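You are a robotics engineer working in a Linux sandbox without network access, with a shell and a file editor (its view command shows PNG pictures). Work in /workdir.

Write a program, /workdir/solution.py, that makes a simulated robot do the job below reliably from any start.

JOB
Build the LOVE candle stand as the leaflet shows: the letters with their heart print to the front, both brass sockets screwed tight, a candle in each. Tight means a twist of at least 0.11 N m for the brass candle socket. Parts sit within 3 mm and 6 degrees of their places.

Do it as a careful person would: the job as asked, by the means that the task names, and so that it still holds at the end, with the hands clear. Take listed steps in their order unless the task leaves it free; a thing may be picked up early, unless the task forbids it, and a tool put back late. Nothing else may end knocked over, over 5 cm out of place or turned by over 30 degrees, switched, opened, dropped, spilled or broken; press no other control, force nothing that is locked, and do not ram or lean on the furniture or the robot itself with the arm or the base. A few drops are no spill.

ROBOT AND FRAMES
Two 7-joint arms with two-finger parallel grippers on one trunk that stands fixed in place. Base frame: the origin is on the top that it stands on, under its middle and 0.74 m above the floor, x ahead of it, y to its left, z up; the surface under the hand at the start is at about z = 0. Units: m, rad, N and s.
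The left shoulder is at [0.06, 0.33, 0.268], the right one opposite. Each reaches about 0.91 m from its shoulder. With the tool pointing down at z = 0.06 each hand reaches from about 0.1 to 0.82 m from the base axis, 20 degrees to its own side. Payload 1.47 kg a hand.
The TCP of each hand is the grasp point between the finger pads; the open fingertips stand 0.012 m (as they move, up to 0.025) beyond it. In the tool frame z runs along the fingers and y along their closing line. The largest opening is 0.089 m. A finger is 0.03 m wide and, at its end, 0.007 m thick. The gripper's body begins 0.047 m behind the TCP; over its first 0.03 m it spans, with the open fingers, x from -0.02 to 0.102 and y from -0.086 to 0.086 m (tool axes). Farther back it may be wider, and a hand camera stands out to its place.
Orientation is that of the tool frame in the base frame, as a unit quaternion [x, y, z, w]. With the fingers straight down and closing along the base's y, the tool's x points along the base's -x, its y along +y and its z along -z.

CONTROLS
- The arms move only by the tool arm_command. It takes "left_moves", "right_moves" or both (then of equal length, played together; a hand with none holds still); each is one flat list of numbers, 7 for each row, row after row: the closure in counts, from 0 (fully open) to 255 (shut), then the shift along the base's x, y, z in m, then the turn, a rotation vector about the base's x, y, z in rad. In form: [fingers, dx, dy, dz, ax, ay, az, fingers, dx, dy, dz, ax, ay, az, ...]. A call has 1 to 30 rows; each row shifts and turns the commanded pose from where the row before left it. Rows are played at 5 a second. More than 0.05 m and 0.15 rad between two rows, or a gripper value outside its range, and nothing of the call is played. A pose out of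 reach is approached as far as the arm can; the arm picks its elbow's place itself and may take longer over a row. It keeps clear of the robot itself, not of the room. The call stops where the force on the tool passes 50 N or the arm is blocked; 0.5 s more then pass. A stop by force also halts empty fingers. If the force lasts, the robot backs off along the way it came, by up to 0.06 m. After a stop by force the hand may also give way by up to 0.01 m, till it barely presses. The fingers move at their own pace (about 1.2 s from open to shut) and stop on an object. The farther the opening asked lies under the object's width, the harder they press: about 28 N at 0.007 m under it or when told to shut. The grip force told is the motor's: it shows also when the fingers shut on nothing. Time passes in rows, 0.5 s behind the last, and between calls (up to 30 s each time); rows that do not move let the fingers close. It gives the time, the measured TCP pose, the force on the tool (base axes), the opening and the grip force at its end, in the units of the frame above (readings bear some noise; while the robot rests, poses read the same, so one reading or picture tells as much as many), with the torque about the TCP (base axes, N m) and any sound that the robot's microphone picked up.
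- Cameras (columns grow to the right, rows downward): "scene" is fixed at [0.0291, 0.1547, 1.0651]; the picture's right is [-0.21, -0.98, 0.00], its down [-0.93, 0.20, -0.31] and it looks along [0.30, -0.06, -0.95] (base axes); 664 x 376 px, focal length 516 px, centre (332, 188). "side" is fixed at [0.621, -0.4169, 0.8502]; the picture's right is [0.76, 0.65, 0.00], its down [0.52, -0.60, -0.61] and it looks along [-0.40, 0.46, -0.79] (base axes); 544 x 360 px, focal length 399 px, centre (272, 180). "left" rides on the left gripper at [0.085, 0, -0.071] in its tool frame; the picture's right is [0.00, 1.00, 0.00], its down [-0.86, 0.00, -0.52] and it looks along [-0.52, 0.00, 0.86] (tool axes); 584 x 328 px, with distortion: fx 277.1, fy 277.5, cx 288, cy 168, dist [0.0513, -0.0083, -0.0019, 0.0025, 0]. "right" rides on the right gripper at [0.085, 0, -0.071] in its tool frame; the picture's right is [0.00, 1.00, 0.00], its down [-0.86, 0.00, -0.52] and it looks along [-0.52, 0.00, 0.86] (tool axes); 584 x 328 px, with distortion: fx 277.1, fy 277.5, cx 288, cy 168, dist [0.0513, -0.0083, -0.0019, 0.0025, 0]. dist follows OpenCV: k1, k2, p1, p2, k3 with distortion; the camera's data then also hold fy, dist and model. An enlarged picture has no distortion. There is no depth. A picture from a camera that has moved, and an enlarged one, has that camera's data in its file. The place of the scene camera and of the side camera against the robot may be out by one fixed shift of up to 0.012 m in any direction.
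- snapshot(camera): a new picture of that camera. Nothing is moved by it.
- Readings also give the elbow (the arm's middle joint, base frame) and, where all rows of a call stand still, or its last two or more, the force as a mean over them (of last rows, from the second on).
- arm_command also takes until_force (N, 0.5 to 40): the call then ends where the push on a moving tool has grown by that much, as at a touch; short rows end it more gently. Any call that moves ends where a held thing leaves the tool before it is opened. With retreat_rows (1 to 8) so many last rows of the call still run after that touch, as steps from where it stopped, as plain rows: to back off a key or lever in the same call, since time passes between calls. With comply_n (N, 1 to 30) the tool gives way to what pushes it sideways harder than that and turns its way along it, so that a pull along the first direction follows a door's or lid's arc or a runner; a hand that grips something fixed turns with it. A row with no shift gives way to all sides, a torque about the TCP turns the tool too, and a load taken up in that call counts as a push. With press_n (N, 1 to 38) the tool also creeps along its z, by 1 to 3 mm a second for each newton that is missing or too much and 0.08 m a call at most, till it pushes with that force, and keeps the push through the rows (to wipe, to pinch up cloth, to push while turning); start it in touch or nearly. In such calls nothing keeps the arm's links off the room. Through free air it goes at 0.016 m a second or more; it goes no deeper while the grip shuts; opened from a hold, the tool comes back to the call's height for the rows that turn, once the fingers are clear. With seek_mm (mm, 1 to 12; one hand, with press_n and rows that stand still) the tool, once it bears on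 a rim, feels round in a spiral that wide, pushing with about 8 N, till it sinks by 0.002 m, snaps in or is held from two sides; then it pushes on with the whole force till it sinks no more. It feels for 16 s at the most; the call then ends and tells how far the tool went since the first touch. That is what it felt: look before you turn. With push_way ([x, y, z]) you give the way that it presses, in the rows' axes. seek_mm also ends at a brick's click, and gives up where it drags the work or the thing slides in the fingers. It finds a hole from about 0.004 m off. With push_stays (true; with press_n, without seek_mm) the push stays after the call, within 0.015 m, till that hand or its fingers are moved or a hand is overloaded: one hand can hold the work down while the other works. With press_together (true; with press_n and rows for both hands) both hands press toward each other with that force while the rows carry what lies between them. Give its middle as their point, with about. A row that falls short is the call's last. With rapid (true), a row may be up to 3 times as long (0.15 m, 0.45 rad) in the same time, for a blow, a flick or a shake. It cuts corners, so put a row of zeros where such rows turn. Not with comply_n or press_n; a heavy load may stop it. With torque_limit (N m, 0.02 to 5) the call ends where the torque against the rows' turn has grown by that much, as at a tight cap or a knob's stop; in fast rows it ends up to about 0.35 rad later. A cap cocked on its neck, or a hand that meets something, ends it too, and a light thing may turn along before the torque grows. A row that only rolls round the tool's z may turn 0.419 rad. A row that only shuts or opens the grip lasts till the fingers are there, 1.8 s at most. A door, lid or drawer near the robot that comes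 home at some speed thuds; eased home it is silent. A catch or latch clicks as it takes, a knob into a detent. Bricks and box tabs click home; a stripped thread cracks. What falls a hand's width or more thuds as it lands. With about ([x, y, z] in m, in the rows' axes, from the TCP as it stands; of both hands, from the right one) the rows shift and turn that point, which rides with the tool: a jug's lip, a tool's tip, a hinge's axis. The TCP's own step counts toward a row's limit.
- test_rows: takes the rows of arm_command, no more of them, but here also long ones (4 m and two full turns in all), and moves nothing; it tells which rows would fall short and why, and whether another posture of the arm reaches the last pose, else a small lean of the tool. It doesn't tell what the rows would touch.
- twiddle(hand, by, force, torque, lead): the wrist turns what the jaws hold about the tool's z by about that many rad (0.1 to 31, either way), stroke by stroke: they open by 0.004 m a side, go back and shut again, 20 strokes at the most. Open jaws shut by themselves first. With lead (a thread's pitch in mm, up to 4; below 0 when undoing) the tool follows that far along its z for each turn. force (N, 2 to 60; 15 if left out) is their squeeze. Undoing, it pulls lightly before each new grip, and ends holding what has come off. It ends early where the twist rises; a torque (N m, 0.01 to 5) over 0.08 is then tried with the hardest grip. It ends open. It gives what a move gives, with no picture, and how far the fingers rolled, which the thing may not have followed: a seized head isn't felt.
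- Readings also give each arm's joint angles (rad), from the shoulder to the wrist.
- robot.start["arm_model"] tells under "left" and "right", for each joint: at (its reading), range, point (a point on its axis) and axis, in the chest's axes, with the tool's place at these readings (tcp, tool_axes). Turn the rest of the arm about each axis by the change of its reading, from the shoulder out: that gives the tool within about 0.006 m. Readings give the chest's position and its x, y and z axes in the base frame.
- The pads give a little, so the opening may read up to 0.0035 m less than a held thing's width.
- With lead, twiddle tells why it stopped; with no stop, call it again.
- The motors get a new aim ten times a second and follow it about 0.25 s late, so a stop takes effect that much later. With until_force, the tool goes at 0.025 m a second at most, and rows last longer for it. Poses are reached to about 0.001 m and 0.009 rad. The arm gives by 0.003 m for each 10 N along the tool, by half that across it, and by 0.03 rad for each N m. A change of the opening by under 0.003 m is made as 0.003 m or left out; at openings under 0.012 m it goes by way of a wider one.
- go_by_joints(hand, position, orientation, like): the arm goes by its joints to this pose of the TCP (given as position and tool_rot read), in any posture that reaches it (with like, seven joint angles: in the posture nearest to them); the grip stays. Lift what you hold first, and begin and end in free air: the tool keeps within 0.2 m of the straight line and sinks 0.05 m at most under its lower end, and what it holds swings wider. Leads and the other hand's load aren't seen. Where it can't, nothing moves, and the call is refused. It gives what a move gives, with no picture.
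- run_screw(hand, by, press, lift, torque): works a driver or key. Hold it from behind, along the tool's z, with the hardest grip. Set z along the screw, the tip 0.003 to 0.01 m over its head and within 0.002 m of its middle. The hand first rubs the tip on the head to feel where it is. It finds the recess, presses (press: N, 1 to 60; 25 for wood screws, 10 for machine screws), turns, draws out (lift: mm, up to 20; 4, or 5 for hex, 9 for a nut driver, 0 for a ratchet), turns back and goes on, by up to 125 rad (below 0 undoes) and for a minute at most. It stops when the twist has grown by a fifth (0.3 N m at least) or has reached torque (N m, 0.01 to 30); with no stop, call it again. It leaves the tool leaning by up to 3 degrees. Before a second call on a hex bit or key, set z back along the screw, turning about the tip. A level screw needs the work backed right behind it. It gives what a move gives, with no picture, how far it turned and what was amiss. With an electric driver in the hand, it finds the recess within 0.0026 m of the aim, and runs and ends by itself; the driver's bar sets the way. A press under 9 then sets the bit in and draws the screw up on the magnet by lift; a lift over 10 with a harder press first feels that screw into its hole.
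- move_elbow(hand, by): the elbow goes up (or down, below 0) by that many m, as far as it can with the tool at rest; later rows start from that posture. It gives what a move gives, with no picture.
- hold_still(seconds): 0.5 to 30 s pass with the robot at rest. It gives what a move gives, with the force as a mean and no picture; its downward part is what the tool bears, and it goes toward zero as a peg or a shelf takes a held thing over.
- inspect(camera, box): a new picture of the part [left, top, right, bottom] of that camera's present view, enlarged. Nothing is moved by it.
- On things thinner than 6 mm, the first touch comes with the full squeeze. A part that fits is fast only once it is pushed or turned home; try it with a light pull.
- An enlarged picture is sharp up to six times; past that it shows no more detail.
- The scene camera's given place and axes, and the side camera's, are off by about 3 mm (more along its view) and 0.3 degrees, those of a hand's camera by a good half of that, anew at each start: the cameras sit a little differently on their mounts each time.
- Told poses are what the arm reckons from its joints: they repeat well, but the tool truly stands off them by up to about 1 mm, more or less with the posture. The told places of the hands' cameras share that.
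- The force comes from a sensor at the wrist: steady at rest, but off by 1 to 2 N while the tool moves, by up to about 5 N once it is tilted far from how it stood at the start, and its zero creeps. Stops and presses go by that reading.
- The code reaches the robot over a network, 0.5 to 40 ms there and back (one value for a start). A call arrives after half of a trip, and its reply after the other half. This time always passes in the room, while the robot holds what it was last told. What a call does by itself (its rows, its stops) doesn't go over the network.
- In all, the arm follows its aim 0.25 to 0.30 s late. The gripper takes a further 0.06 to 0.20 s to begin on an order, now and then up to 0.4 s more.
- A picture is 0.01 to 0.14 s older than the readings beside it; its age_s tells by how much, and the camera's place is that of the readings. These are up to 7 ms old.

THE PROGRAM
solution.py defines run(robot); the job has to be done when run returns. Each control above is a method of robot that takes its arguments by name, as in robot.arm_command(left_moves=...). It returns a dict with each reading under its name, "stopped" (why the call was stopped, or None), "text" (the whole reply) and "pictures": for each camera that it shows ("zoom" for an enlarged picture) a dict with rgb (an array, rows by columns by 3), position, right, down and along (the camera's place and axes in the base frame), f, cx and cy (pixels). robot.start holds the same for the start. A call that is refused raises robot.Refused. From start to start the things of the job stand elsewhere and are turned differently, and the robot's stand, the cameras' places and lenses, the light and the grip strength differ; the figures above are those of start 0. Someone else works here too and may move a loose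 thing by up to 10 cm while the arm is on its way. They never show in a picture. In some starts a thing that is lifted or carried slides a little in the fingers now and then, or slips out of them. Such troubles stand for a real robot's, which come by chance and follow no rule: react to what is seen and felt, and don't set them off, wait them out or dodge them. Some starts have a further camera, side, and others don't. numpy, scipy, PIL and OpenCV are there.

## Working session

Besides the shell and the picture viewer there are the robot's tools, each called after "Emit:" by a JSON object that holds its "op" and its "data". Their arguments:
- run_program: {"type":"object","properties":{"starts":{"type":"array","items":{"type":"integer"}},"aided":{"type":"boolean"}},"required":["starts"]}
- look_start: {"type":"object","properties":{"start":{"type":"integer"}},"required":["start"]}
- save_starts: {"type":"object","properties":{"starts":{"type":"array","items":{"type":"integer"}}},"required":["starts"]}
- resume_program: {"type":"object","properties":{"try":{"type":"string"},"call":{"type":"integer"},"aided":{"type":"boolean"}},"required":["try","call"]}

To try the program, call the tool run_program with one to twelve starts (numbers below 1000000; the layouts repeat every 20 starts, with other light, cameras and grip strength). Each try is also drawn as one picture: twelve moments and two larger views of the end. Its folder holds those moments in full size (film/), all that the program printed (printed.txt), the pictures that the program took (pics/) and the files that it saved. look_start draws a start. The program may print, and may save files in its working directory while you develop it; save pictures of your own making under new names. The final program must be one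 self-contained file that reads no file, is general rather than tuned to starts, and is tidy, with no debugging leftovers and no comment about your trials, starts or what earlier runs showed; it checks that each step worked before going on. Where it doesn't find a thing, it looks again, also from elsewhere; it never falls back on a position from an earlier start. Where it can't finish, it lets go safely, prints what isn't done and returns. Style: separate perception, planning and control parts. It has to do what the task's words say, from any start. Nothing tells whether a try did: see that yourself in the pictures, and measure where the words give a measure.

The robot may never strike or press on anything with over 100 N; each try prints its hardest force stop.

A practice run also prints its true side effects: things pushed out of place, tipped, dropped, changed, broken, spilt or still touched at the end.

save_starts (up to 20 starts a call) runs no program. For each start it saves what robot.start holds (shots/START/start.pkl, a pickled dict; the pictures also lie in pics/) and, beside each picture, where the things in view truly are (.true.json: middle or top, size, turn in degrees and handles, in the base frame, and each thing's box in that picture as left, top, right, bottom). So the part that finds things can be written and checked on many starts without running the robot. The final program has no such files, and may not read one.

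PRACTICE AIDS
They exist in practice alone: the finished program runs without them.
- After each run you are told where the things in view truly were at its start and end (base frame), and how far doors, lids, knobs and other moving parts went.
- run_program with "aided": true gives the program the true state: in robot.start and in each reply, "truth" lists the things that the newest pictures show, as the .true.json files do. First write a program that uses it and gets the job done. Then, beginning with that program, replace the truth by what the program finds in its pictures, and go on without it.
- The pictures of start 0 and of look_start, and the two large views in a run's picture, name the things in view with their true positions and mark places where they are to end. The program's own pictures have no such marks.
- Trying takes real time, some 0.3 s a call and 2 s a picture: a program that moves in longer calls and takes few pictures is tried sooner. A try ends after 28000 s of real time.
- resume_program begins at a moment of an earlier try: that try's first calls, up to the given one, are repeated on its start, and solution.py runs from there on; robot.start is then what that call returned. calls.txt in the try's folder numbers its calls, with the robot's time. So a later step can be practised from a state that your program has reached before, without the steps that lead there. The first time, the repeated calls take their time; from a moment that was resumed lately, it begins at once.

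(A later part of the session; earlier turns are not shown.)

```bash
cd /workdir; cat tmp/f1.txt | cut -c1-220 | head -150; pgrep -af t_fake; wc -l src/*.py
```

```text
0 rrllllrr elbow0  46s
1 rrlrllrr elbow0 noswing:r:socketL noswing:r:V noswing:r:V+look noswing:r:candleL noswingL:r:candleL 67s
2 rrlrlrrr elbow11 noswing:r:candleL 44s
3 rrllllrr elbow0 noswing:r:socketE 57s
4 rrlrllrr elbow0  50s
5 rrllllrr elbow0  30s
6 rrllllrr elbow0  35s
7 rrllllrr elbow0  35s
8 rrlrllrr elbow0  49s
9 rrlllrrr elbow0  57s
9475 timeout 3000 python t_fake.py 0 40
  122 src/a_geometry.py
  288 src/b_shapes.py
  186 src/c_vision.py
  261 src/d_finder.py
  402 src/e_planning.py
  149 src/g_control.py
  291 src/h_skills.py
  161 src/i_survey.py
  138 src/j_job.py
 1998 total
```

```bash
cd /workdir; cat src/a_geometry.py src/b_shapes.py
```

```text
"""Builds the LOVE candle stand: two brass sockets, four letters, two candles.

The file has five parts: geometry (frames and the parts' shapes), perception,
planning, control, and the job that ties them together. Poses are 4 x 4
matrices in the robot's base frame; units are m, rad and N.
"""
import collections
import dataclasses
import functools
import itertools

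import cv2
import numpy as np
from scipy.optimize import least_squares
from scipy.spatial import ConvexHull, KDTree
from scipy.spatial.transform import Rotation

# =============================================================================
# Geometry: frames
# =============================================================================

MM = 0.001
UP = np.array([0.0, 0.0, 1.0])


def frame(rotation=np.eye(3), position=(0, 0, 0)):
    pose = np.eye(4)
    pose[:3, :3], pose[:3, 3] = rotation, position
    return pose


def shift(x=0.0, y=0.0, z=0.0):
    return frame(position=(x, y, z))


def turn(x=0.0, y=0.0, z=0.0):
    return frame(Rotation.from_rotvec([x, y, z]).as_matrix())


def nudge(step):
    """The pose made of a shift (first three numbers) and a rotation vector; also for rows of such steps."""
    step = np.asarray(step, float)
    pose = np.zeros(step.shape[:-1] + (4, 4))
    pose[..., :3, :3] = Rotation.from_rotvec(step[..., 3:]).as_matrix()
    pose[..., :3, 3], pose[..., 3, 3] = step[..., :3], 1
    return pose


def placed(x, y, z, yaw=0.0):
    return shift(x, y, z) @ turn(z=yaw)


def inverse(pose):
    return frame(pose[:3, :3].T, -pose[:3, :3].T @ pose[:3, 3])


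def carry(pose, points):
    return np.asarray(points) @ pose[:3, :3].T + pose[:3, 3]


def rotvec(pose):
    return Rotation.from_matrix(pose[:3, :3]).as_rotvec()


def step_of(pose):
    """The six numbers of which nudge makes this pose."""
    return np.r_[pose[:3, 3], rotvec(pose)]


def yaw_of(pose):
    return np.arctan2(pose[1, 0], pose[0, 0])


def tilt_of(pose):
    return np.arccos(np.clip(pose[2, 2], -1, 1))


def wrap(angle):
    return (angle + np.pi) % (2 * np.pi) - np.pi


def unit(vectors):
    return vectors / (np.linalg.norm(vectors, axis=-1, keepdims=True) + 1e-12)


def raised(pose, height):
    return shift(z=height) @ pose


def at_height(pose, height):
    return raised(pose, height - pose[2, 3])


def midway(a, b, share):
    """The pose at that share of the way from a to b."""
    return a @ nudge(share * step_of(inverse(a) @ b))


def gap(a, b):
    """The level distance between two poses."""
    return np.linalg.norm(a[:2, 3] - b[:2, 3])


def distance(a, b):
    return np.linalg.norm(a[:3, 3] - b[:3, 3])


def angle_between(a, b):
    return np.linalg.norm(rotvec(inverse(a) @ b))


def pointing_down(yaw):
    """The tool's turn with the fingers down; at yaw 0 its camera is on the robot's side."""
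    return turn(z=yaw) @ turn(y=np.pi)


def heading_of(tool):
    """The yaw of a tool, also of a leaning one, as pointing_down takes it."""
    x, y, z, w = Rotation.from_matrix((tool @ turn(y=np.pi))[:3, :3]).as_quat()
    return wrap(2 * np.arctan2(z, w))


# =============================================================================
# Geometry: the shapes of the parts
# =============================================================================

STAND_TOP, BOARD_TOP = 27 * MM, 15 * MM
STUD_X, STUD_HEIGHT, THREAD_LENGTH, THREAD_PITCH = 150 * MM, 7 * MM, 4.2 * MM, 1 * MM
SLOT_X, SLOT_Y = {"L": -87 * MM, "O": -29 * MM, "V": 29 * MM, "E": 87 * MM}, 8 * MM
LETTER_HEIGHT, LETTER_THICKNESS, TENON = 72 * MM, 12 * MM, 11 * MM
SOCKET_HEIGHT, SOCKET_RADIUS, SOCKET_FLOOR = 34 * MM, 14.9 * MM, 12 * MM
CANDLE_BODY, CANDLE_HEIGHT, CANDLE_RADIUS = 98.2 * MM, 119 * MM, 10.5 * MM
CANDLE_HOLE_FLOOR = 3 * MM
FULL_OPENING = 88.7 * MM
UPRIGHT_SECTIONS = [turn(x=np.pi / 2), turn(y=np.pi / 2)]


class Solid:
    """A convex piece of a shape."""

    def __init__(self, corners):
        self.corners = np.asarray(corners, float)
        self.hull = ConvexHull(self.corners)
        self.planes = np.unique(self.hull.equations.round(6), axis=0)

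    def hides(self, eye, points, margin):
        """Which of the points' lines of sight cross the piece, grown by the margin."""
        at_eye = self.planes[:, :3] @ eye + self.planes[:, 3] - margin
        rate = (points - eye) @ self.planes[:, :3].T
        crossing = -at_eye / np.where(np.abs(rate) < 1e-12, 1e-12, rate)
        enters = np.where(rate < 0, crossing, 0.0).max(axis=1)
        leaves = np.where(rate > 0, crossing, 1.0).min(axis=1)
        return enters < np.minimum(leaves, 1.0)

    def distance(self, points):
        return (points @ self.planes[:, :3].T + self.planes[:, 3]).max(axis=1)

    def skin(self, spacing):
        """Points spread over its surface."""
        points = []
        for a, b, c in self.corners[self.hull.simplices]:
            n = int(max(np.linalg.norm(b - a), np.linalg.norm(c - a), np.linalg.norm(c - b)) / spacing) + 1
            i, j = np.triu_indices(n + 1)
            points.append(a + np.outer(i, b - a) / n + np.outer(n - j, c - a) / n)
        points = np.vstack(points)
        return points[np.unique(np.round(points / spacing * 1.5), axis=0, return_index=True)[1]]


class Shape:
    """A thing as the cameras see it.

    edges: sharp edges, as (points, tangents). walls: round walls about z, as (r0, z0, r1, z1).
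    bends: faint edges, which show only in outline, as (points, tangents, normal, normal).
    sections: frames whose xy planes cut the shape where its colour is best read.
    """

    def __init__(self, name, colour, solids, edges=(), walls=(), bends=(), sections=(), grain=7 * MM):
        self.name, self.colour, self.sections, self.grain = name, colour, sections, grain
        self.edges, self.walls, self.bends = list(edges), walls, bends
        self.solids = [Solid(s) for s in solids]
        self.corners = np.vstack([s.corners for s in self.solids])
        self.middle = (self.corners.min(axis=0) + self.corners.max(axis=0)) / 2
        self.radius = np.linalg.norm(self.corners - self.middle, axis=1).max()

    def skin(self):
        return np.vstack([s.skin(self.grain) for s in self.solids])

    def probes(self):
        """Points of its sections at which its colour should show, and points around at which it should not."""
        flat = np.random.default_rng(0).uniform(-2, 2, (9000, 3)) * (self.radius, self.radius, 0)
        points = np.stack([carry(section, flat) for section in self.sections], axis=1).reshape(-1, 3)
        outside = np.min([s.distance(points) for s in self.solids], axis=0) / self.radius
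        return points[outside < 0][:48], points[(outside > 0.05) & (outside < 0.15)][:48]

    def hides(self, eye, points, margin):
        return np.any([s.hides(eye, points, margin) for s in self.solids], axis=0)

    def contour(self, eye):
        """Points and tangents of the edges that show from eye, all in the shape's own frame."""
        pieces = self.edges + [(p, t) for p, t, m, n in self.bends if (m @ (eye - p[0])) * (n @ (eye - p[0])) < 0]
        bearing, reach = np.arctan2(eye[1], eye[0]), np.hypot(eye[0], eye[1])
        for r0, z0, r1, z1 in self.walls:
            radius_at_eye = r0 + (r1 - r0) * (eye[2] - z0) / (z1 - z0)
            if abs(radius_at_eye) < 0.95 * reach:
                for a in bearing + np.array([-1, 1]) * np.arccos(radius_at_eye / reach):
                    c, s = np.cos(a), np.sin(a)
                    pieces.append(line((r0 * c, r0 * s, z0), (r1 * c, r1 * s, z1)))
        points, tangents = (np.vstack(p) for p in zip(*pieces))
        shown = ~self.hides(eye, points, -0.1 * MM)
        return points[shown], tangents[shown]


def line(a, b, spacing=1.5 * MM):
    a, b = np.asarray(a, float), np.asarray(b, float)
    count = max(1, int(np.linalg.norm(b - a) / spacing))
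    steps = (np.arange(count) + 1) / (count + 1)
    return a + steps[:, None] * (b - a), np.tile(unit(b - a), (count, 1))


def loop(corners, spacing=1.5 * MM):
    return [line(a, b, spacing) for a, b in zip(corners, np.roll(corners, -1, axis=0))]


def circle(radius, z, count=48):
    a = np.arange(count) * 2 * np.pi / count
    return np.c_[radius * np.cos(a), radius * np.sin(a), np.full(count, z)], np.c_[-np.sin(a), np.cos(a), 0 * a]


def rectangle(x, y, length, width):
    return np.array([(x + i * length / 2, y + j * width / 2, 0) for i, j in ((-1, -1), (1, -1), (1, 1), (-1, 1))])


def block(xs, ys, zs):
    return np.array(list(itertools.product(xs, ys, zs)))


def drum(*rings):
    return np.vstack([circle(radius, z, 24)[0] for radius, z in rings])


def make_stand():
    """Origin: the middle of its top. x runs the way the word reads; the slots lie toward the back, +y."""
    a, b, c, d = rectangle(0, 0, 0.34, 0.08)
    edges = [line(a, b, 5 * MM), line(b, c), line(c, d, 5 * MM), line(d, a)]
    for x in SLOT_X.values():
        edges += loop(rectangle(x, SLOT_Y, 20.55 * MM, 12.55 * MM))
    return Shape("stand", "white", [block((-0.17, 0.17), (-0.04, 0.04), (-STAND_TOP, 0))], edges,
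                 sections=[shift(z=-1 * MM)])


def make_board(name, side):
    """Origin: the middle of its top."""
    half = (-side / 2, side / 2)
    return Shape(name, "wood", [block(half, half, (-BOARD_TOP, 0))], loop(rectangle(0, 0, side, side), 6 * MM),
                 sections=[shift(z=-1 * MM)])


def make_leaflet():
    """Origin: the middle of the sheet's lower edge. It leans back toward +y."""
    sheet = np.array([(-0.21, 0, 0), (0.21, 0, 0), (0.21, 0.155, 0.265), (-0.21, 0.155, 0.265)])
    prop = [(-0.21, 0.193, 0), (0.21, 0.193, 0)]
    return Shape("leaflet", "paper", [np.vstack([sheet, prop])], loop(sheet, 10 * MM),
                 sections=[shift(y=1 * MM) @ turn(x=np.arctan2(0.265, 0.155))], grain=15 * MM)


def make_letter(name, outline, pieces, hole=()):
    """Origin: the middle of the tenon's root. x runs as read, the print faces -y. Sizes in mm."""
    def face(corners, side):
        return np.array([(x * MM, side * LETTER_THICKNESS / 2, z * MM) for x, z in corners])

    tenon = [(-10, 0), (-10, -TENON / MM), (10, -TENON / MM), (10, 0)]
    outline = list(outline) + tenon
    edges = [e for side in (-1, 1) for ring in (outline, hole) if len(ring) for e in loop(face(ring, side))]
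    front, back, bends = face(outline, -1), face(outline, 1), []
    normals = unit(np.cross((0, 1, 0), np.roll(front, -1, axis=0) - front))
    for a, b, m, n in zip(front, back, normals, np.roll(normals, 1, axis=0)):
        if m @ n < 0.7:
            edges.append(line(a, b))
        else:
            bends.append((*line(a, b), m, n))
    solids = [np.vstack([face(p, -1), face(p, 1)]) for p in list(pieces) + [tenon]]
    return Shape(name, "red", solids, edges, bends=bends, sections=UPRIGHT_SECTIONS[:1])


def make_letters():
    """Each outline runs from the tenon's right round to its left."""
    def bar(x0, x1, z0, z1):
        return [(x0, z0), (x1, z0), (x1, z1), (x0, z1)]

    ring = [(x + 16 * np.cos(a), z + 16 * np.sin(a))
            for k, (x, z) in enumerate([(10, 16), (10, 56), (-10, 56), (-10, 16)])
            for a in (k - 1 + np.linspace(0, 1, 7)) * np.pi / 2]
    half_heart = [(7, 30), (13, 36.5), (15.8, 42), (15.8, 47), (13, 51), (8, 52.5), (3, 51)]
    heart = [(0, 22.5)] + half_heart + [(0, 47)] + [(-x, z) for x, z in half_heart[::-1]]
    return {
        "L": make_letter("L", [(24, 0), (24, 18), (-5, 18), (-5, 72), (-24, 72), (-24, 0)],
                         [bar(-24, 24, 0, 18), bar(-24, -5, 0, 72)]),
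        "O": make_letter("O", ring[1:-1], [ring], heart),
        "V": make_letter("V", [(12, 0), (26, 72), (8, 72), (0, 23), (-8, 72), (-26, 72), (-12, 0)],
                         [[(s * 12, 0), (s * 26, 72), (s * 8, 72), (-s * 3.75, 0)] for s in (-1, 1)]),
        "E": make_letter("E", [(24, 0), (24, 16), (-6, 16), (-6, 28), (16, 28), (16, 44), (-6, 44), (-6, 56),
                               (24, 56), (24, 72), (-24, 72), (-24, 0)],
                         [bar(-24, -6, 0, 72), bar(-24, 24, 0, 16), bar(-24, 16, 28, 44), bar(-24, 24, 56, 72)]),
    }


def make_socket():
    """Origin: the middle of its foot."""
    solids = [drum((SOCKET_RADIUS, 14 * MM), (SOCKET_RADIUS, 33 * MM), (14.5 * MM, SOCKET_HEIGHT)),
              drum((12.8 * MM, 0), (11 * MM, 14 * MM))]
    edges = [circle(14.5 * MM, SOCKET_HEIGHT), circle(11.8 * MM, SOCKET_HEIGHT), circle(12.8 * MM, 0)]
    walls = [(SOCKET_RADIUS, 15 * MM, SOCKET_RADIUS, 33 * MM)]
    return Shape("socket", "brass", solids, edges, walls, sections=UPRIGHT_SECTIONS)


def make_candle():
    """Origin: the middle of its foot."""
    flame = [(2 * MM, CANDLE_BODY), (4 * MM, 106.5 * MM), (0.6 * MM, CANDLE_HEIGHT)]
    solids = [drum((CANDLE_RADIUS, 0), (CANDLE_RADIUS, CANDLE_BODY)), drum(*flame)]
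    edges = [circle(CANDLE_RADIUS, CANDLE_BODY), circle(CANDLE_RADIUS, 0)]
    walls = [(CANDLE_RADIUS, 0, CANDLE_RADIUS, CANDLE_BODY), flame[0] + flame[1], flame[1] + flame[2]]
    return Shape("candle", "ivory", solids, edges, walls, sections=UPRIGHT_SECTIONS)


def finger_reach(opening):
    """How far the fingertips stand beyond the TCP; they swing forward as they close."""
    return np.sqrt(0.055 ** 2 - (opening / 2 - 0.0089) ** 2) - 0.030


@functools.lru_cache(maxsize=None)
def make_hand(opening_mm, with_body=True):
    """The fingers with their links, and the gripper's body, wrist and camera, in the tool frame."""
    half, tip = opening_mm * MM / 2, finger_reach(opening_mm * MM)

    def finger(side, *sections):
        return np.vstack([block((-x, x), (side * half, side * (half + y)), (tip - z,)) for x, y, z in sections])

    solids = [finger(s, (0.015, 0.008, 0), (0.015, 0.014, 0.010), (0.016, 0.016, 0.040)) for s in (-1, 1)]
    solids += [finger(s, (0.016, 0.016, 0.036), (0.018, 0.028, 0.046), (0.02, 0.044, 0.085)) for s in (-1, 1)]
    if with_body:
        solids += [block((-0.02, 0.02), (-half - 0.042, half + 0.042), (-0.077, -0.047)),
                   block((0.0, 0.044), (-0.05, 0.05), (-0.08, -0.063)),
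                   block((-0.04, 0.044), (-0.065, 0.065), (-0.18, -0.077)),
                   block((0.06, 0.125), (-0.025, 0.025), (-0.14, -0.062)),
                   drum((0.06, -0.18), (0.06, -0.30))]
    return Shape("hand", "black", solids)


COLUMN = Shape("column", "grey", [drum((0.055, 0), (0.055, 0.32))], grain=15 * MM)
WAITING_ARM = Shape("arm", "grey", [drum((0.11, 0.2), (0.11, 0.6)), block((0, 0.42), (-0.07, 0.07), (0.48, 0.62))],
                    grain=20 * MM)
STAND, LEAFLET, SOCKET, CANDLE, LETTERS = make_stand(), make_leaflet(), make_socket(), make_candle(), make_letters()
LETTER_BOARD, CANDLE_BOARD = make_board("letter board", 0.20), make_board("candle board", 0.18)
BOARDS = (LETTER_BOARD, CANDLE_BOARD)


def grounded(shape, attitude):
    """The pose of a shape in this attitude, with its lowest point at height 0."""
    return raised(attitude, -carry(attitude, shape.corners)[:, 2].min())


def spread_over(shape, rest, places):
    """The resting pose with the shape's middle moved to each place, given as (x, y, ground, yaw)."""
    return nudge(np.c_[places[:, :3], np.outer(places[:, 3], UP)]) @ shift(*-carry(rest, shape.middle)[:2]) @ rest


def upright_rests(shape):
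    """How a part stands upright: in its hole in a board, or on top of the ground."""
    sunk = shift(z=CANDLE_HOLE_FLOOR - BOARD_TOP if shape is CANDLE else 0.0)
    return [sunk] + [grounded(shape, np.eye(4))] * (shape is not SOCKET)


def fallen_rests(shape):
    """The other ways in which a part can come to rest: on any broad face of its hull."""
    if shape.walls:
        return [grounded(shape, turn(x=angle)) for angle in (np.pi / 2, np.pi)[:1 + (shape is SOCKET)]]
    hull, areas = ConvexHull(shape.corners), collections.Counter()
    for plane, (a, b, c) in zip(hull.equations, shape.corners[hull.simplices]):
        areas[tuple(plane[:3].round(3) + 0.0)] += np.linalg.norm(np.cross(b - a, c - a)) / 2
    downs = [normal for normal, area in areas.items() if area > 200 * MM ** 2 and normal[2] > -0.5]
    return [grounded(shape, frame(Rotation.align_vectors([-UP], [down])[0].as_matrix())) for down in downs]


@dataclasses.dataclass(eq=False)
class Seat:
    """Where a part goes, in the stand's frame.

    Entry is the height over that pose at which it starts to go in. Under the height of its play it counts as in:
    for a socket that is on its thread.
    """

    name: str
    shape: Shape
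    pose: np.ndarray
    entry: float
    play: float = 2.5 * MM


SEATS = (
    [Seat(f"socket by the {end}", SOCKET, shift(x), STUD_HEIGHT, THREAD_LENGTH + 1.5 * MM)
     for end, x in (("L", -STUD_X), ("E", STUD_X))]
    + [Seat(f"letter {name}", LETTERS[name], shift(SLOT_X[name], SLOT_Y), TENON) for name in "LOVE"]
    + [Seat(f"candle by the {end}", CANDLE, shift(x, 0, SOCKET_FLOOR), SOCKET_HEIGHT - SOCKET_FLOOR)
       for end, x in (("L", -STUD_X), ("E", STUD_X))]
)
"""The seats in the leaflet's order."""
```

```bash
cd /workdir; cat src/c_vision.py src/d_finder.py
```

```text
# =============================================================================
# Perception: pictures, and fitting shapes to them
# =============================================================================

class View:
    """One picture with its camera model. Blockers are (shape, pose) pairs that may hide things."""

    def __init__(self, picture, mount_error=np.eye(4), blockers=()):
        self.rgb = np.asarray(picture["rgb"])
        axes = np.column_stack([picture[k] for k in ("right", "down", "along")])
        self.told = frame(Rotation.from_matrix(axes).as_matrix(), picture["position"])
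        self.pose = self.told @ mount_error
        self.focal = np.array([picture["f"], picture.get("fy", picture["f"])])
        self.centre = np.array([picture["cx"], picture["cy"]]) - 0.5
        self.distortion = picture.get("dist")
        self.size = np.array(self.rgb.shape[1::-1])
        self.blockers = list(blockers)
        self.smooth = cv2.GaussianBlur(np.sqrt(self.rgb.astype(np.float32) * 255), (0, 0), 1.0)

    def project(self, points):
        local = (np.asarray(points) - self.pose[:3, 3]) @ self.pose[:3, :3]
        depth = np.maximum(local[..., 2], 1e-3)
        x, y = np.clip(local[..., 0] / depth, -2, 2), np.clip(local[..., 1] / depth, -2, 2)
        if self.distortion is not None:
            k1, k2, p1, p2, k3 = self.distortion
            r = x * x + y * y
            gain = 1 + r * (k1 + r * (k2 + r * k3))
            x, y = (x * gain + 2 * p1 * x * y + p2 * (r + 2 * x * x),
                    y * gain + 2 * p2 * x * y + p1 * (r + 2 * y * y))
        return np.stack([x, y], axis=-1) * self.focal + self.centre

    def covers(self, pixels, border=2):
        return np.all((pixels >= border) & (pixels <= self.size - 1 - border), axis=-1)

    def pixels_per_metre(self, point):
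        return self.focal[0] / np.linalg.norm(point - self.pose[:3, 3])

    def unblocked(self, points, blockers=(), margin=1.0 * MM):
        free = self.covers(self.project(points))
        for shape, pose in self.blockers + list(blockers):
            back = inverse(pose)
            free &= ~shape.hides(carry(back, self.pose[:3, 3]), carry(back, points), margin)
        return free


def sample(image, pixels):
    """The image's values at a two-dimensional array of pixel places."""
    return cv2.remap(image, pixels.astype(np.float32), None, cv2.INTER_LINEAR, borderMode=cv2.BORDER_REPLICATE)


def visible_edges(view, shape, pose, blockers=()):
    """The shape's edge points that the view shows, and the way that each edge runs in the picture."""
    points, tangents = shape.contour(carry(inverse(pose), view.pose[:3, 3]))
    shown = view.unblocked(carry(pose, points), blockers)
    points, ahead = points[shown], points[shown] + 1e-4 * tangents[shown]
    return points, unit(view.project(carry(pose, ahead)) - view.project(carry(pose, points)))


class EdgeMatches:
    """A shape's visible edge points in one view, each paired with the nearest strong edge there."""

    def __init__(self, view, shape, pose, reach, blockers=()):
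        self.points, along = visible_edges(view, shape, pose, blockers)
        self.view, self.scale = view, view.pixels_per_metre(carry(pose, shape.middle))
        self.normals, self.targets = along[:, ::-1] * (-1, 1), view.project(carry(pose, self.points))
        self.found = np.zeros(0, bool)
        if len(self.points):
            offsets, self.found = self._search(self.targets, along, max(2.0, reach * self.scale))
            self.targets = self.targets + offsets[:, None] * self.normals

    def _search(self, pixels, along, reach):
        steps = np.arange(-np.ceil(reach) - 1.5, np.ceil(reach) + 1.6, 0.5)
        across = pixels[:, None] + steps[None, :, None] * self.normals[:, None]
        profile = sum(sample(self.view.smooth, across + k * along[:, None]) for k in (-1.5, 0, 1.5)) / 3
        strength = np.linalg.norm(profile[:, 4:] - profile[:, :-4], axis=2)
        before, here, after = strength[:, :-2], strength[:, 1:-1], strength[:, 2:]
        steps = steps[3:-3]
        peaks = (here >= before) & (here > after) & (here > 4.0) & self.view.covers(across[:, 3:-3], 1)
        merit = peaks * np.sqrt(np.minimum(here, 60)) * np.exp(-0.5 * (steps / reach) ** 2)
        best = (np.arange(len(pixels)), merit.argmax(axis=1))
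        bend = np.minimum(before[best] - 2 * here[best] + after[best], -1e-6)
        return steps[best[1]] + 0.25 * (before[best] - after[best]) / bend, merit[best] > 0

    def misses(self, pose):
        """How far, in pixels, each point lies beside its edge with the shape at that pose."""
        return ((self.view.project(carry(pose, self.points)) - self.targets) * self.normals).sum(axis=1)

    def supported(self, pose):
        return self.found & (np.abs(self.misses(pose)) < max(0.9, 0.3 * MM * self.scale))


def solve(misses, start, spread, softness):
    """Robust least squares. Each unknown is held near zero by its spread; a spread of 0 fixes it."""
    values, free = np.array(start, float), np.flatnonzero(spread)
    spread = np.asarray(spread, float)[free]
    miss = misses(values)
    slopes = np.column_stack([(misses(values + 1e-6 * np.eye(len(values))[k]) - miss) / 1e-6 for k in free])
    step = np.zeros(len(free))
    for _ in range(8):
        weight = 1 / (1 + ((miss + slopes @ step) / softness) ** 2) / (1.0 + softness) ** 2
        step = -np.linalg.solve(slopes.T @ (weight[:, None] * slopes) + np.diag(spread ** -2),
                                slopes.T @ (weight * miss) + values[free] / spread ** 2)
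    values[free] += step
    return values


def narrowing(reach):
    """The search widths of a fit's rounds."""
    return list(np.geomspace(reach, 0.5 * MM, 6)) + [0.5 * MM]


def softness_of(matches, reach):
    return np.concatenate([np.full(m.found.sum(), max(0.5, 0.25 * reach * m.scale)) for m in matches])


class Thing:
    """A shape at a pose."""

    def __init__(self, shape, pose):
        self.shape, self.pose = shape, pose

    def __iter__(self):
        return iter((self.shape, self.pose))

    @property
    def middle(self):
        return carry(self.pose, self.shape.middle)

    @property
    def top(self):
        return carry(self.pose, self.shape.corners)[:, 2].max()

    @property
    def bottom(self):
        return carry(self.pose, self.shape.corners)[:, 2].min()


class Sighting(Thing):
    """A thing as it was seen, with the share of its visible edges that the pictures bear out."""

    def __init__(self, shape, pose, views, blockers=()):
        super().__init__(shape, pose)
        supported = np.concatenate([EdgeMatches(v, shape, pose, 0.5 * MM, blockers).supported(pose) for v in views])
        self.support = supported.sum() / max(len(supported), 30)


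def fit(views, shape, guess, spread, reach=3 * MM, blockers=(), pivot=None, start=None):
    """Moves a shape onto its edges, setting out from the guess or from another start.

    Spread: how far it may well lie from the guess, in shifts and turns along the pivot's axes.
    """
    pivot = guess if pivot is None else pivot
    rest = inverse(pivot) @ guess

    def pose_for(step):
        return pivot @ nudge(step) @ rest

    step = np.zeros(6) if start is None else step_of(inverse(pivot) @ start @ inverse(rest))
    for width in narrowing(reach):
        matches = [EdgeMatches(v, shape, pose_for(step), width, blockers) for v in views]
        if sum(m.found.sum() for m in matches) < 8:
            break
        step = solve(lambda s: np.concatenate([m.misses(pose_for(s))[m.found] for m in matches]),
                     step, spread, softness_of(matches, width))
    return Sighting(shape, pose_for(step), views, blockers)


def calibrate(views, stand, blockers=()):
    """How a hand's camera truly sits on its mount, from views of the stand at several wrist turns."""
    def pose_for(values):
        for view in views:
            view.pose = view.told @ nudge(values[6:])
        return stand @ nudge(values[:6])

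    def misses(values):
        pose = pose_for(values)
        return np.concatenate([m.misses(pose)[m.found] for m in matches])

    values = np.zeros(12)
    spread = [0.02, 0.02, 0.05 * MM, 0.001, 0.001, 0.1] + [1.5 * MM] * 3 + [0.004] * 3
    for width in narrowing(5 * MM) + [0.5 * MM]:
        matches = [EdgeMatches(v, STAND, pose_for(values), width, blockers) for v in views]
        values = solve(misses, values, spread, softness_of(matches, width))
    return nudge(values[6:]), Sighting(STAND, pose_for(values), views, blockers)


# =============================================================================
# Perception: finding things whose place is not known
# =============================================================================

def ramp(value, zero, one):
    return np.clip((value - zero) / (one - zero), 0, 1)


def likeness(view, colour, blockers=()):
    """How much each pixel looks like that colour, from -1 to 1; 0 where a blocker is in the way."""
    red, green, blue = np.moveaxis(np.log(cv2.GaussianBlur(view.rgb.astype(np.float32), (0, 0), 1.0) + 6), 2, 0)
    warm, yellow = red - green, green - blue
    grey = (np.abs(warm) + np.abs(yellow) < 0.4) & (green > 4.0)
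    if grey.mean() > 0.1:
        warm, yellow = warm - np.median(warm[grey]), yellow - np.median(yellow[grey])
    bright = green - np.median(green)
    tests = {
        "red": [(warm - yellow, 0.0, 0.5)],
        "brass": [(yellow, 0.45, 0.85), (warm - yellow, 0.1, -0.1)],
        "wood": [(warm, 0.08, 0.17), (warm, 0.5, 0.35), (yellow, 0.15, 0.27), (yellow, 0.7, 0.5)],
        "ivory": [(warm, 0.19, 0.13), (yellow, 0.04, 0.13), (bright, -0.9, -0.5)],
        "white": [(bright, 0.15, 0.5), (yellow, 0.25, 0.12)],
        "paper": [(bright, 0.0, 0.35), (yellow, 0.25, 0.12)],
    }[colour]
    alike = (2 * np.min([ramp(*test) for test in tests], axis=0) - 1).astype(np.float32)
    for shape, pose in view.blockers + [thing for thing in blockers if thing.shape not in BOARDS + (STAND,)]:
        for solid in shape.solids:
            cv2.fillConvexPoly(alike, cv2.convexHull(view.project(carry(pose, solid.corners)).astype(np.int32)), 0)
    return alike


def edge_field(view):
    """Each pixel's edge strength, 0 to 1, as a vector at twice the angle of the edge's normal."""
    gx, gy = (cv2.Sobel(view.smooth, cv2.CV_32F, *order) / 8 for order in ((1, 0), (0, 1)))
    field = np.dstack([(gx * gx - gy * gy).sum(axis=2), (2 * gx * gy).sum(axis=2)])
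    return field / ((gx * gx + gy * gy).sum(axis=2, keepdims=True) + 25)


def ground_under(places, things):
    """The height of the table, a board or the stand under each place."""
    heights = np.zeros(len(places))
    for shape, pose in things:
        if shape in BOARDS + (STAND,):
            local = carry(inverse(pose), places[:, :3])[:, :2]
            heights[np.all(np.abs(local) < shape.corners[:, :2].max(axis=0), axis=1)] = pose[2, 3]
    return heights


def read(view, image, poses, points):
    """A picture-sized image's values at the points, for each of the poses; 0 outside the picture."""
    pixels = view.project(points @ poses[:, :3, :3].transpose(0, 2, 1) + poses[:, None, :3, 3])
    return cv2.remap(image, pixels.astype(np.float32), None, cv2.INTER_LINEAR)


class Matcher:
    """Scores many poses of one shape at once, by its colour and by its edges."""

    def __init__(self, views, shape, blockers=()):
        self.views, self.shape, self.blockers = views, shape, blockers
        self.colours = [likeness(view, shape.colour, blockers) for view in views]
        self.fields = [edge_field(view) for view in views]

    def colour(self, poses, points):
        return np.mean([read(v, alike, poses, points) for v, alike in zip(self.views, self.colours)], axis=0)

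    def colour_score(self, poses):
        core, halo = self.shape.probes
        return self.colour(poses, core).mean(axis=1) - 0.7 * self.colour(poses, halo).mean(axis=1)

    def edge_score(self, poses, blur):
        """For poses that all lie near the first."""
        scores, count = np.zeros(len(poses)), 30
        for view, field in zip(self.views, self.fields):
            points, along = visible_edges(view, self.shape, poses[0], self.blockers)
            points, (tx, ty) = points[::2], along[::2].T
            if len(points):
                sigma = max(0.7, blur * view.pixels_per_metre(carry(poses[0], self.shape.middle)))
                found = read(view, cv2.GaussianBlur(field, (0, 0), sigma), poses, points) * max(1.0, sigma / 1.6)
                scores += np.tanh(found[..., 0] * (ty * ty - tx * tx) - found[..., 1] * 2 * tx * ty).sum(axis=1)
                count += len(points)
        return scores / count

    def settle(self, pose, play, pivot):
        """Improves a pose by trying random steps, each lot drawn around the best of the last.

        Play: the size of the first steps, along the pivot's axes.
        """
        dice, rest = np.random.default_rng(0), inverse(pivot) @ pose
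        mean, scatter = np.zeros(6), np.diag(np.square(play))
        for _ in range(9):
            steps = np.vstack([mean, dice.multivariate_normal(mean, scatter, 400)])
            poses, sizes = pivot @ nudge(steps) @ rest, np.sqrt(scatter.diagonal())
            blur = 0.3 * max(sizes[:3].max(), 0.4 * self.shape.radius * sizes[3:5].max())
            best = steps[np.argsort(-self.edge_score(poses, blur) - 0.1 * self.colour_score(poses))[:20]]
            mean, scatter = best.mean(axis=0), 0.7 * np.cov(best.T) + 0.3 * scatter
        return pivot @ nudge(mean) @ rest

    def likely_places(self, rest, area, step, count):
        """The few most likely (x, y, ground, yaw) of the shape at rest in an area, by its colour."""
        cells = np.array(list(itertools.product(*(np.arange(*side, step) for side in area), [0.0], [0.0])))
        cells[:, 2] = ground_under(cells, self.blockers)
        touched = [self.colour(spread_over(self.shape, rest, part), self.shape.probes[0]).max(axis=1) > 0.1
                   for part in np.array_split(cells, len(cells) // 20000 + 1)]
        cells = cells[np.concatenate(touched)][:30000]
        if not len(cells):
            return
        turns = 1 if self.shape.walls and abs(rest[2, 2]) > 0.99 else 9 if self.shape in BOARDS else 36
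        layers = [cells + (0, 0, 0, yaw) for yaw in np.arange(turns) * np.pi / 18]
        places = np.vstack(layers)
        scores = np.concatenate([self.colour_score(spread_over(self.shape, rest, layer)) for layer in layers])
        for _ in range(count):
            if scores.max() > 0.1:
                place = places[scores.argmax()]
                near = np.linalg.norm(places[:, :2] - place[:2], axis=1) < 6 * step
                scores[near & (np.abs(wrap(places[:, 3] - place[3])) < 0.6)] = 0
                yield place


def search(views, shape, rests, area, blockers=(), count=6, rocking=0.0):
    """Sightings of a shape at rest in an area, the best first. Rocking allows it some tilt, in rad."""
    matcher, sightings = Matcher(views, shape, blockers), []
    step = max(3 * MM, shape.radius / 14)
    play = [1.6 * step, 1.6 * step, rocking * shape.radius / 2, rocking, rocking, min(0.25, 0.01 / shape.radius)]
    spread = [0.01, 0.01, rocking * shape.radius / 2, rocking / 2, rocking / 2, 0.1]
    for rest in rests:
        for place in matcher.likely_places(rest, area, step, count):
            pose = spread_over(shape, rest, place[None])[0]
            pivot = shift(*carry(pose, shape.middle))
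            sightings.append(fit(views, shape, matcher.settle(pose, play, pivot), spread, 2.5 * MM, blockers, pivot))
    return sorted(sightings, key=lambda s: -s.support)


def track(views, thing, spread, blockers):
    """Fits a thing at its known pose; if that does not convince, tries farther off."""
    shape, pose = thing
    reach, pivot = np.clip(max(spread[:3]), 2 * MM, 4 * MM), shift(*pose[:3, 3])
    seen = fit(views, shape, pose, spread, reach, blockers, pivot)
    if seen.support < 0.85:
        start = Matcher(views, shape, blockers).settle(pose, 3 * spread, pivot)
        other = fit(views, shape, pose, spread, 2 * MM, blockers, pivot, start)
        seen = other if other.support > seen.support + 0.1 else seen
    return seen


def overlap(a, b):
    """Whether two things, each with a shape and a pose, take up the same room."""
    if np.linalg.norm(a.middle - b.middle) > a.shape.radius + b.shape.radius:
        return False
    inside = [np.min([s.distance(carry(inverse(q.pose) @ p.pose, p.shape.probes[0])) for s in q.shape.solids], axis=0)
              for p, q in ((a, b), (b, a))]
    return max(np.mean(depth < 0) for depth in inside) > 0.25


def identify(views, shapes, rests_of, area, known, least, rocking=0.0):
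    """Finds as many of the listed shapes as it can, the clearest first and no two in one place."""
    wanted, found = list(shapes), []
    sightings = [seen for shape in dict.fromkeys(wanted)
                 for seen in search(views, shape, rests_of(shape), area, known, rocking=rocking)]
    while sightings:
        best = max(sightings, key=lambda s: s.support)
        if best.support < least:
            break
        if not any(overlap(best, thing) for thing in known):
            found.append(best)
            wanted.remove(best.shape)
        sightings = [Sighting(s.shape, s.pose, views, list(known) + found)
                     for s in sightings if s.shape in wanted and not overlap(s, best)]
    return found


def print_faces_front(views, letter, pose, blockers=()):
    """Whether the hearts are on the side that the pose takes for the front; None if no view tells."""
    spots = np.array(list(itertools.product(np.arange(-25, 26, 2) * MM, [0], np.arange(3, 71, 2) * MM)))
    spots = spots[np.min([s.distance(spots) for s in letter.solids], axis=0) < -2.5 * MM]
    spots = spots[(letter.name != "O") | (np.hypot(spots[:, 0], spots[:, 2] - 39 * MM) > 20 * MM)]
    votes = 0.0
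    for view in views:
        toward = unit(carry(inverse(pose), view.pose[:3, 3]) - letter.middle)[1]
        face = carry(pose, spots + (0, np.sign(toward) * LETTER_THICKNESS / 2, 0))
        face = face[view.unblocked(face, blockers, 2 * MM)]
        if abs(toward) > 0.2 and len(face) > 0.4 * len(spots):
            green = np.log(sample(view.smooth, view.project(face)[None])[0, :, 1] + 1)
            printed = np.mean(green > np.percentile(green, 40) + 0.25) > 0.07
            votes += -toward if printed else toward
    return None if abs(votes) < 0.2 else votes > 0


# =============================================================================
# Perception: a part in the fingers, as that hand's camera shows it
# =============================================================================

IN_FINGERS = np.array([0.5 * MM, 0.7 * MM, 0.7 * MM, 0.012, 0.008, 0.012])
SLID_IN_FINGERS = np.array([1.2 * MM, 0.7 * MM, 1.5 * MM, 0.012, 0.025, 0.012])
TIPPED_IN_FINGERS = np.array([1.2 * MM, 0.7 * MM, 0.4 * MM, 0.006, 0.03, 0.006])


def fit_held(view, held, tool, blockers):
    """A socket's whole pose, also if it has slid down; of a letter or candle, only its sideways place."""
    if held.shape is not SOCKET:
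        return fit([view], *held, IN_FINGERS * (0, 1, 0, 0.5, 0, 0.5), 1.5 * MM, blockers, tool)
    seen = fit([view], *held, IN_FINGERS, 2 * MM, blockers, tool)
    if seen.support < 0.8:
        slid = max((fit([view], SOCKET, raised(held.pose, -drop), SLID_IN_FINGERS, 2 * MM, blockers, tool)
                    for drop in np.arange(-3, 28, 2) * MM), key=lambda s: s.support)
        seen = slid if slid.support > seen.support + 0.1 else seen
    return seen


def fit_tipped(view, held, tool, blockers):
    """The pose of a letter that may have tipped between the pads. The height of its foot is known."""
    pivot, foot = frame(tool[:3, :3], held.middle), held.bottom
    guesses = [raised(grounded(held.shape, pivot @ turn(y=tip) @ inverse(pivot) @ held.pose), foot)
               for tip in np.linspace(-0.24, 0.24, 13)]
    seen = max((fit([view], held.shape, guess, TIPPED_IN_FINGERS, 2 * MM, blockers, pivot) for guess in guesses),
               key=lambda s: s.support - 0.5 * angle_between(s.pose, held.pose))
    return seen if seen.support > 0.75 else held


# =============================================================================
# Perception: what is known of the table
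# =============================================================================

class Scene:
    """The things seen so far. Parts on the stand are kept by their seats, and go where the stand goes.

    Bumps are the tool poses on the way to which a hand has met something unforeseen.
    """

    def __init__(self):
        self.stand, self.fixtures, self.loose, self.filled, self.bumps = None, [], [], [], []

    def seat_pose(self, seat):
        return self.stand.pose @ seat.pose

    def things(self, without=()):
        mounted = [Thing(seat.shape, self.seat_pose(seat)) for seat in self.filled]
        everything = [self.stand] * (self.stand is not None) + self.fixtures + self.loose + mounted
        return [thing for thing in everything if not any(thing is other for other in without)]

    def boards(self):
        return [thing for thing in self.fixtures if thing.shape in BOARDS]

    def far_corner(self):
        """How far ahead and to the left the room is known to be free: somewhat beyond the things on the table."""
        reaches = [carry(pose, shape.corners)[:, :2].max(axis=0) for shape, pose in self.fixtures]
        return np.max(reaches + [(0.66, 0.33)], axis=0) + (0.02, 0.15)

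    def missing(self):
        """The shapes of the parts that are neither in their seats nor known to lie about."""
        shapes = [seat.shape for seat in SEATS if seat not in self.filled]
        for part in self.loose:
            shapes.remove(part.shape)
        return shapes

    def is_in(self, seat, part):
        """Whether the part has entered this seat."""
        offset = inverse(self.seat_pose(seat)) @ part.pose
        return (part.shape is seat.shape and gap(offset, np.eye(4)) < 3 * MM
                and offset[2, 3] < seat.play and tilt_of(offset) < 0.09)
```

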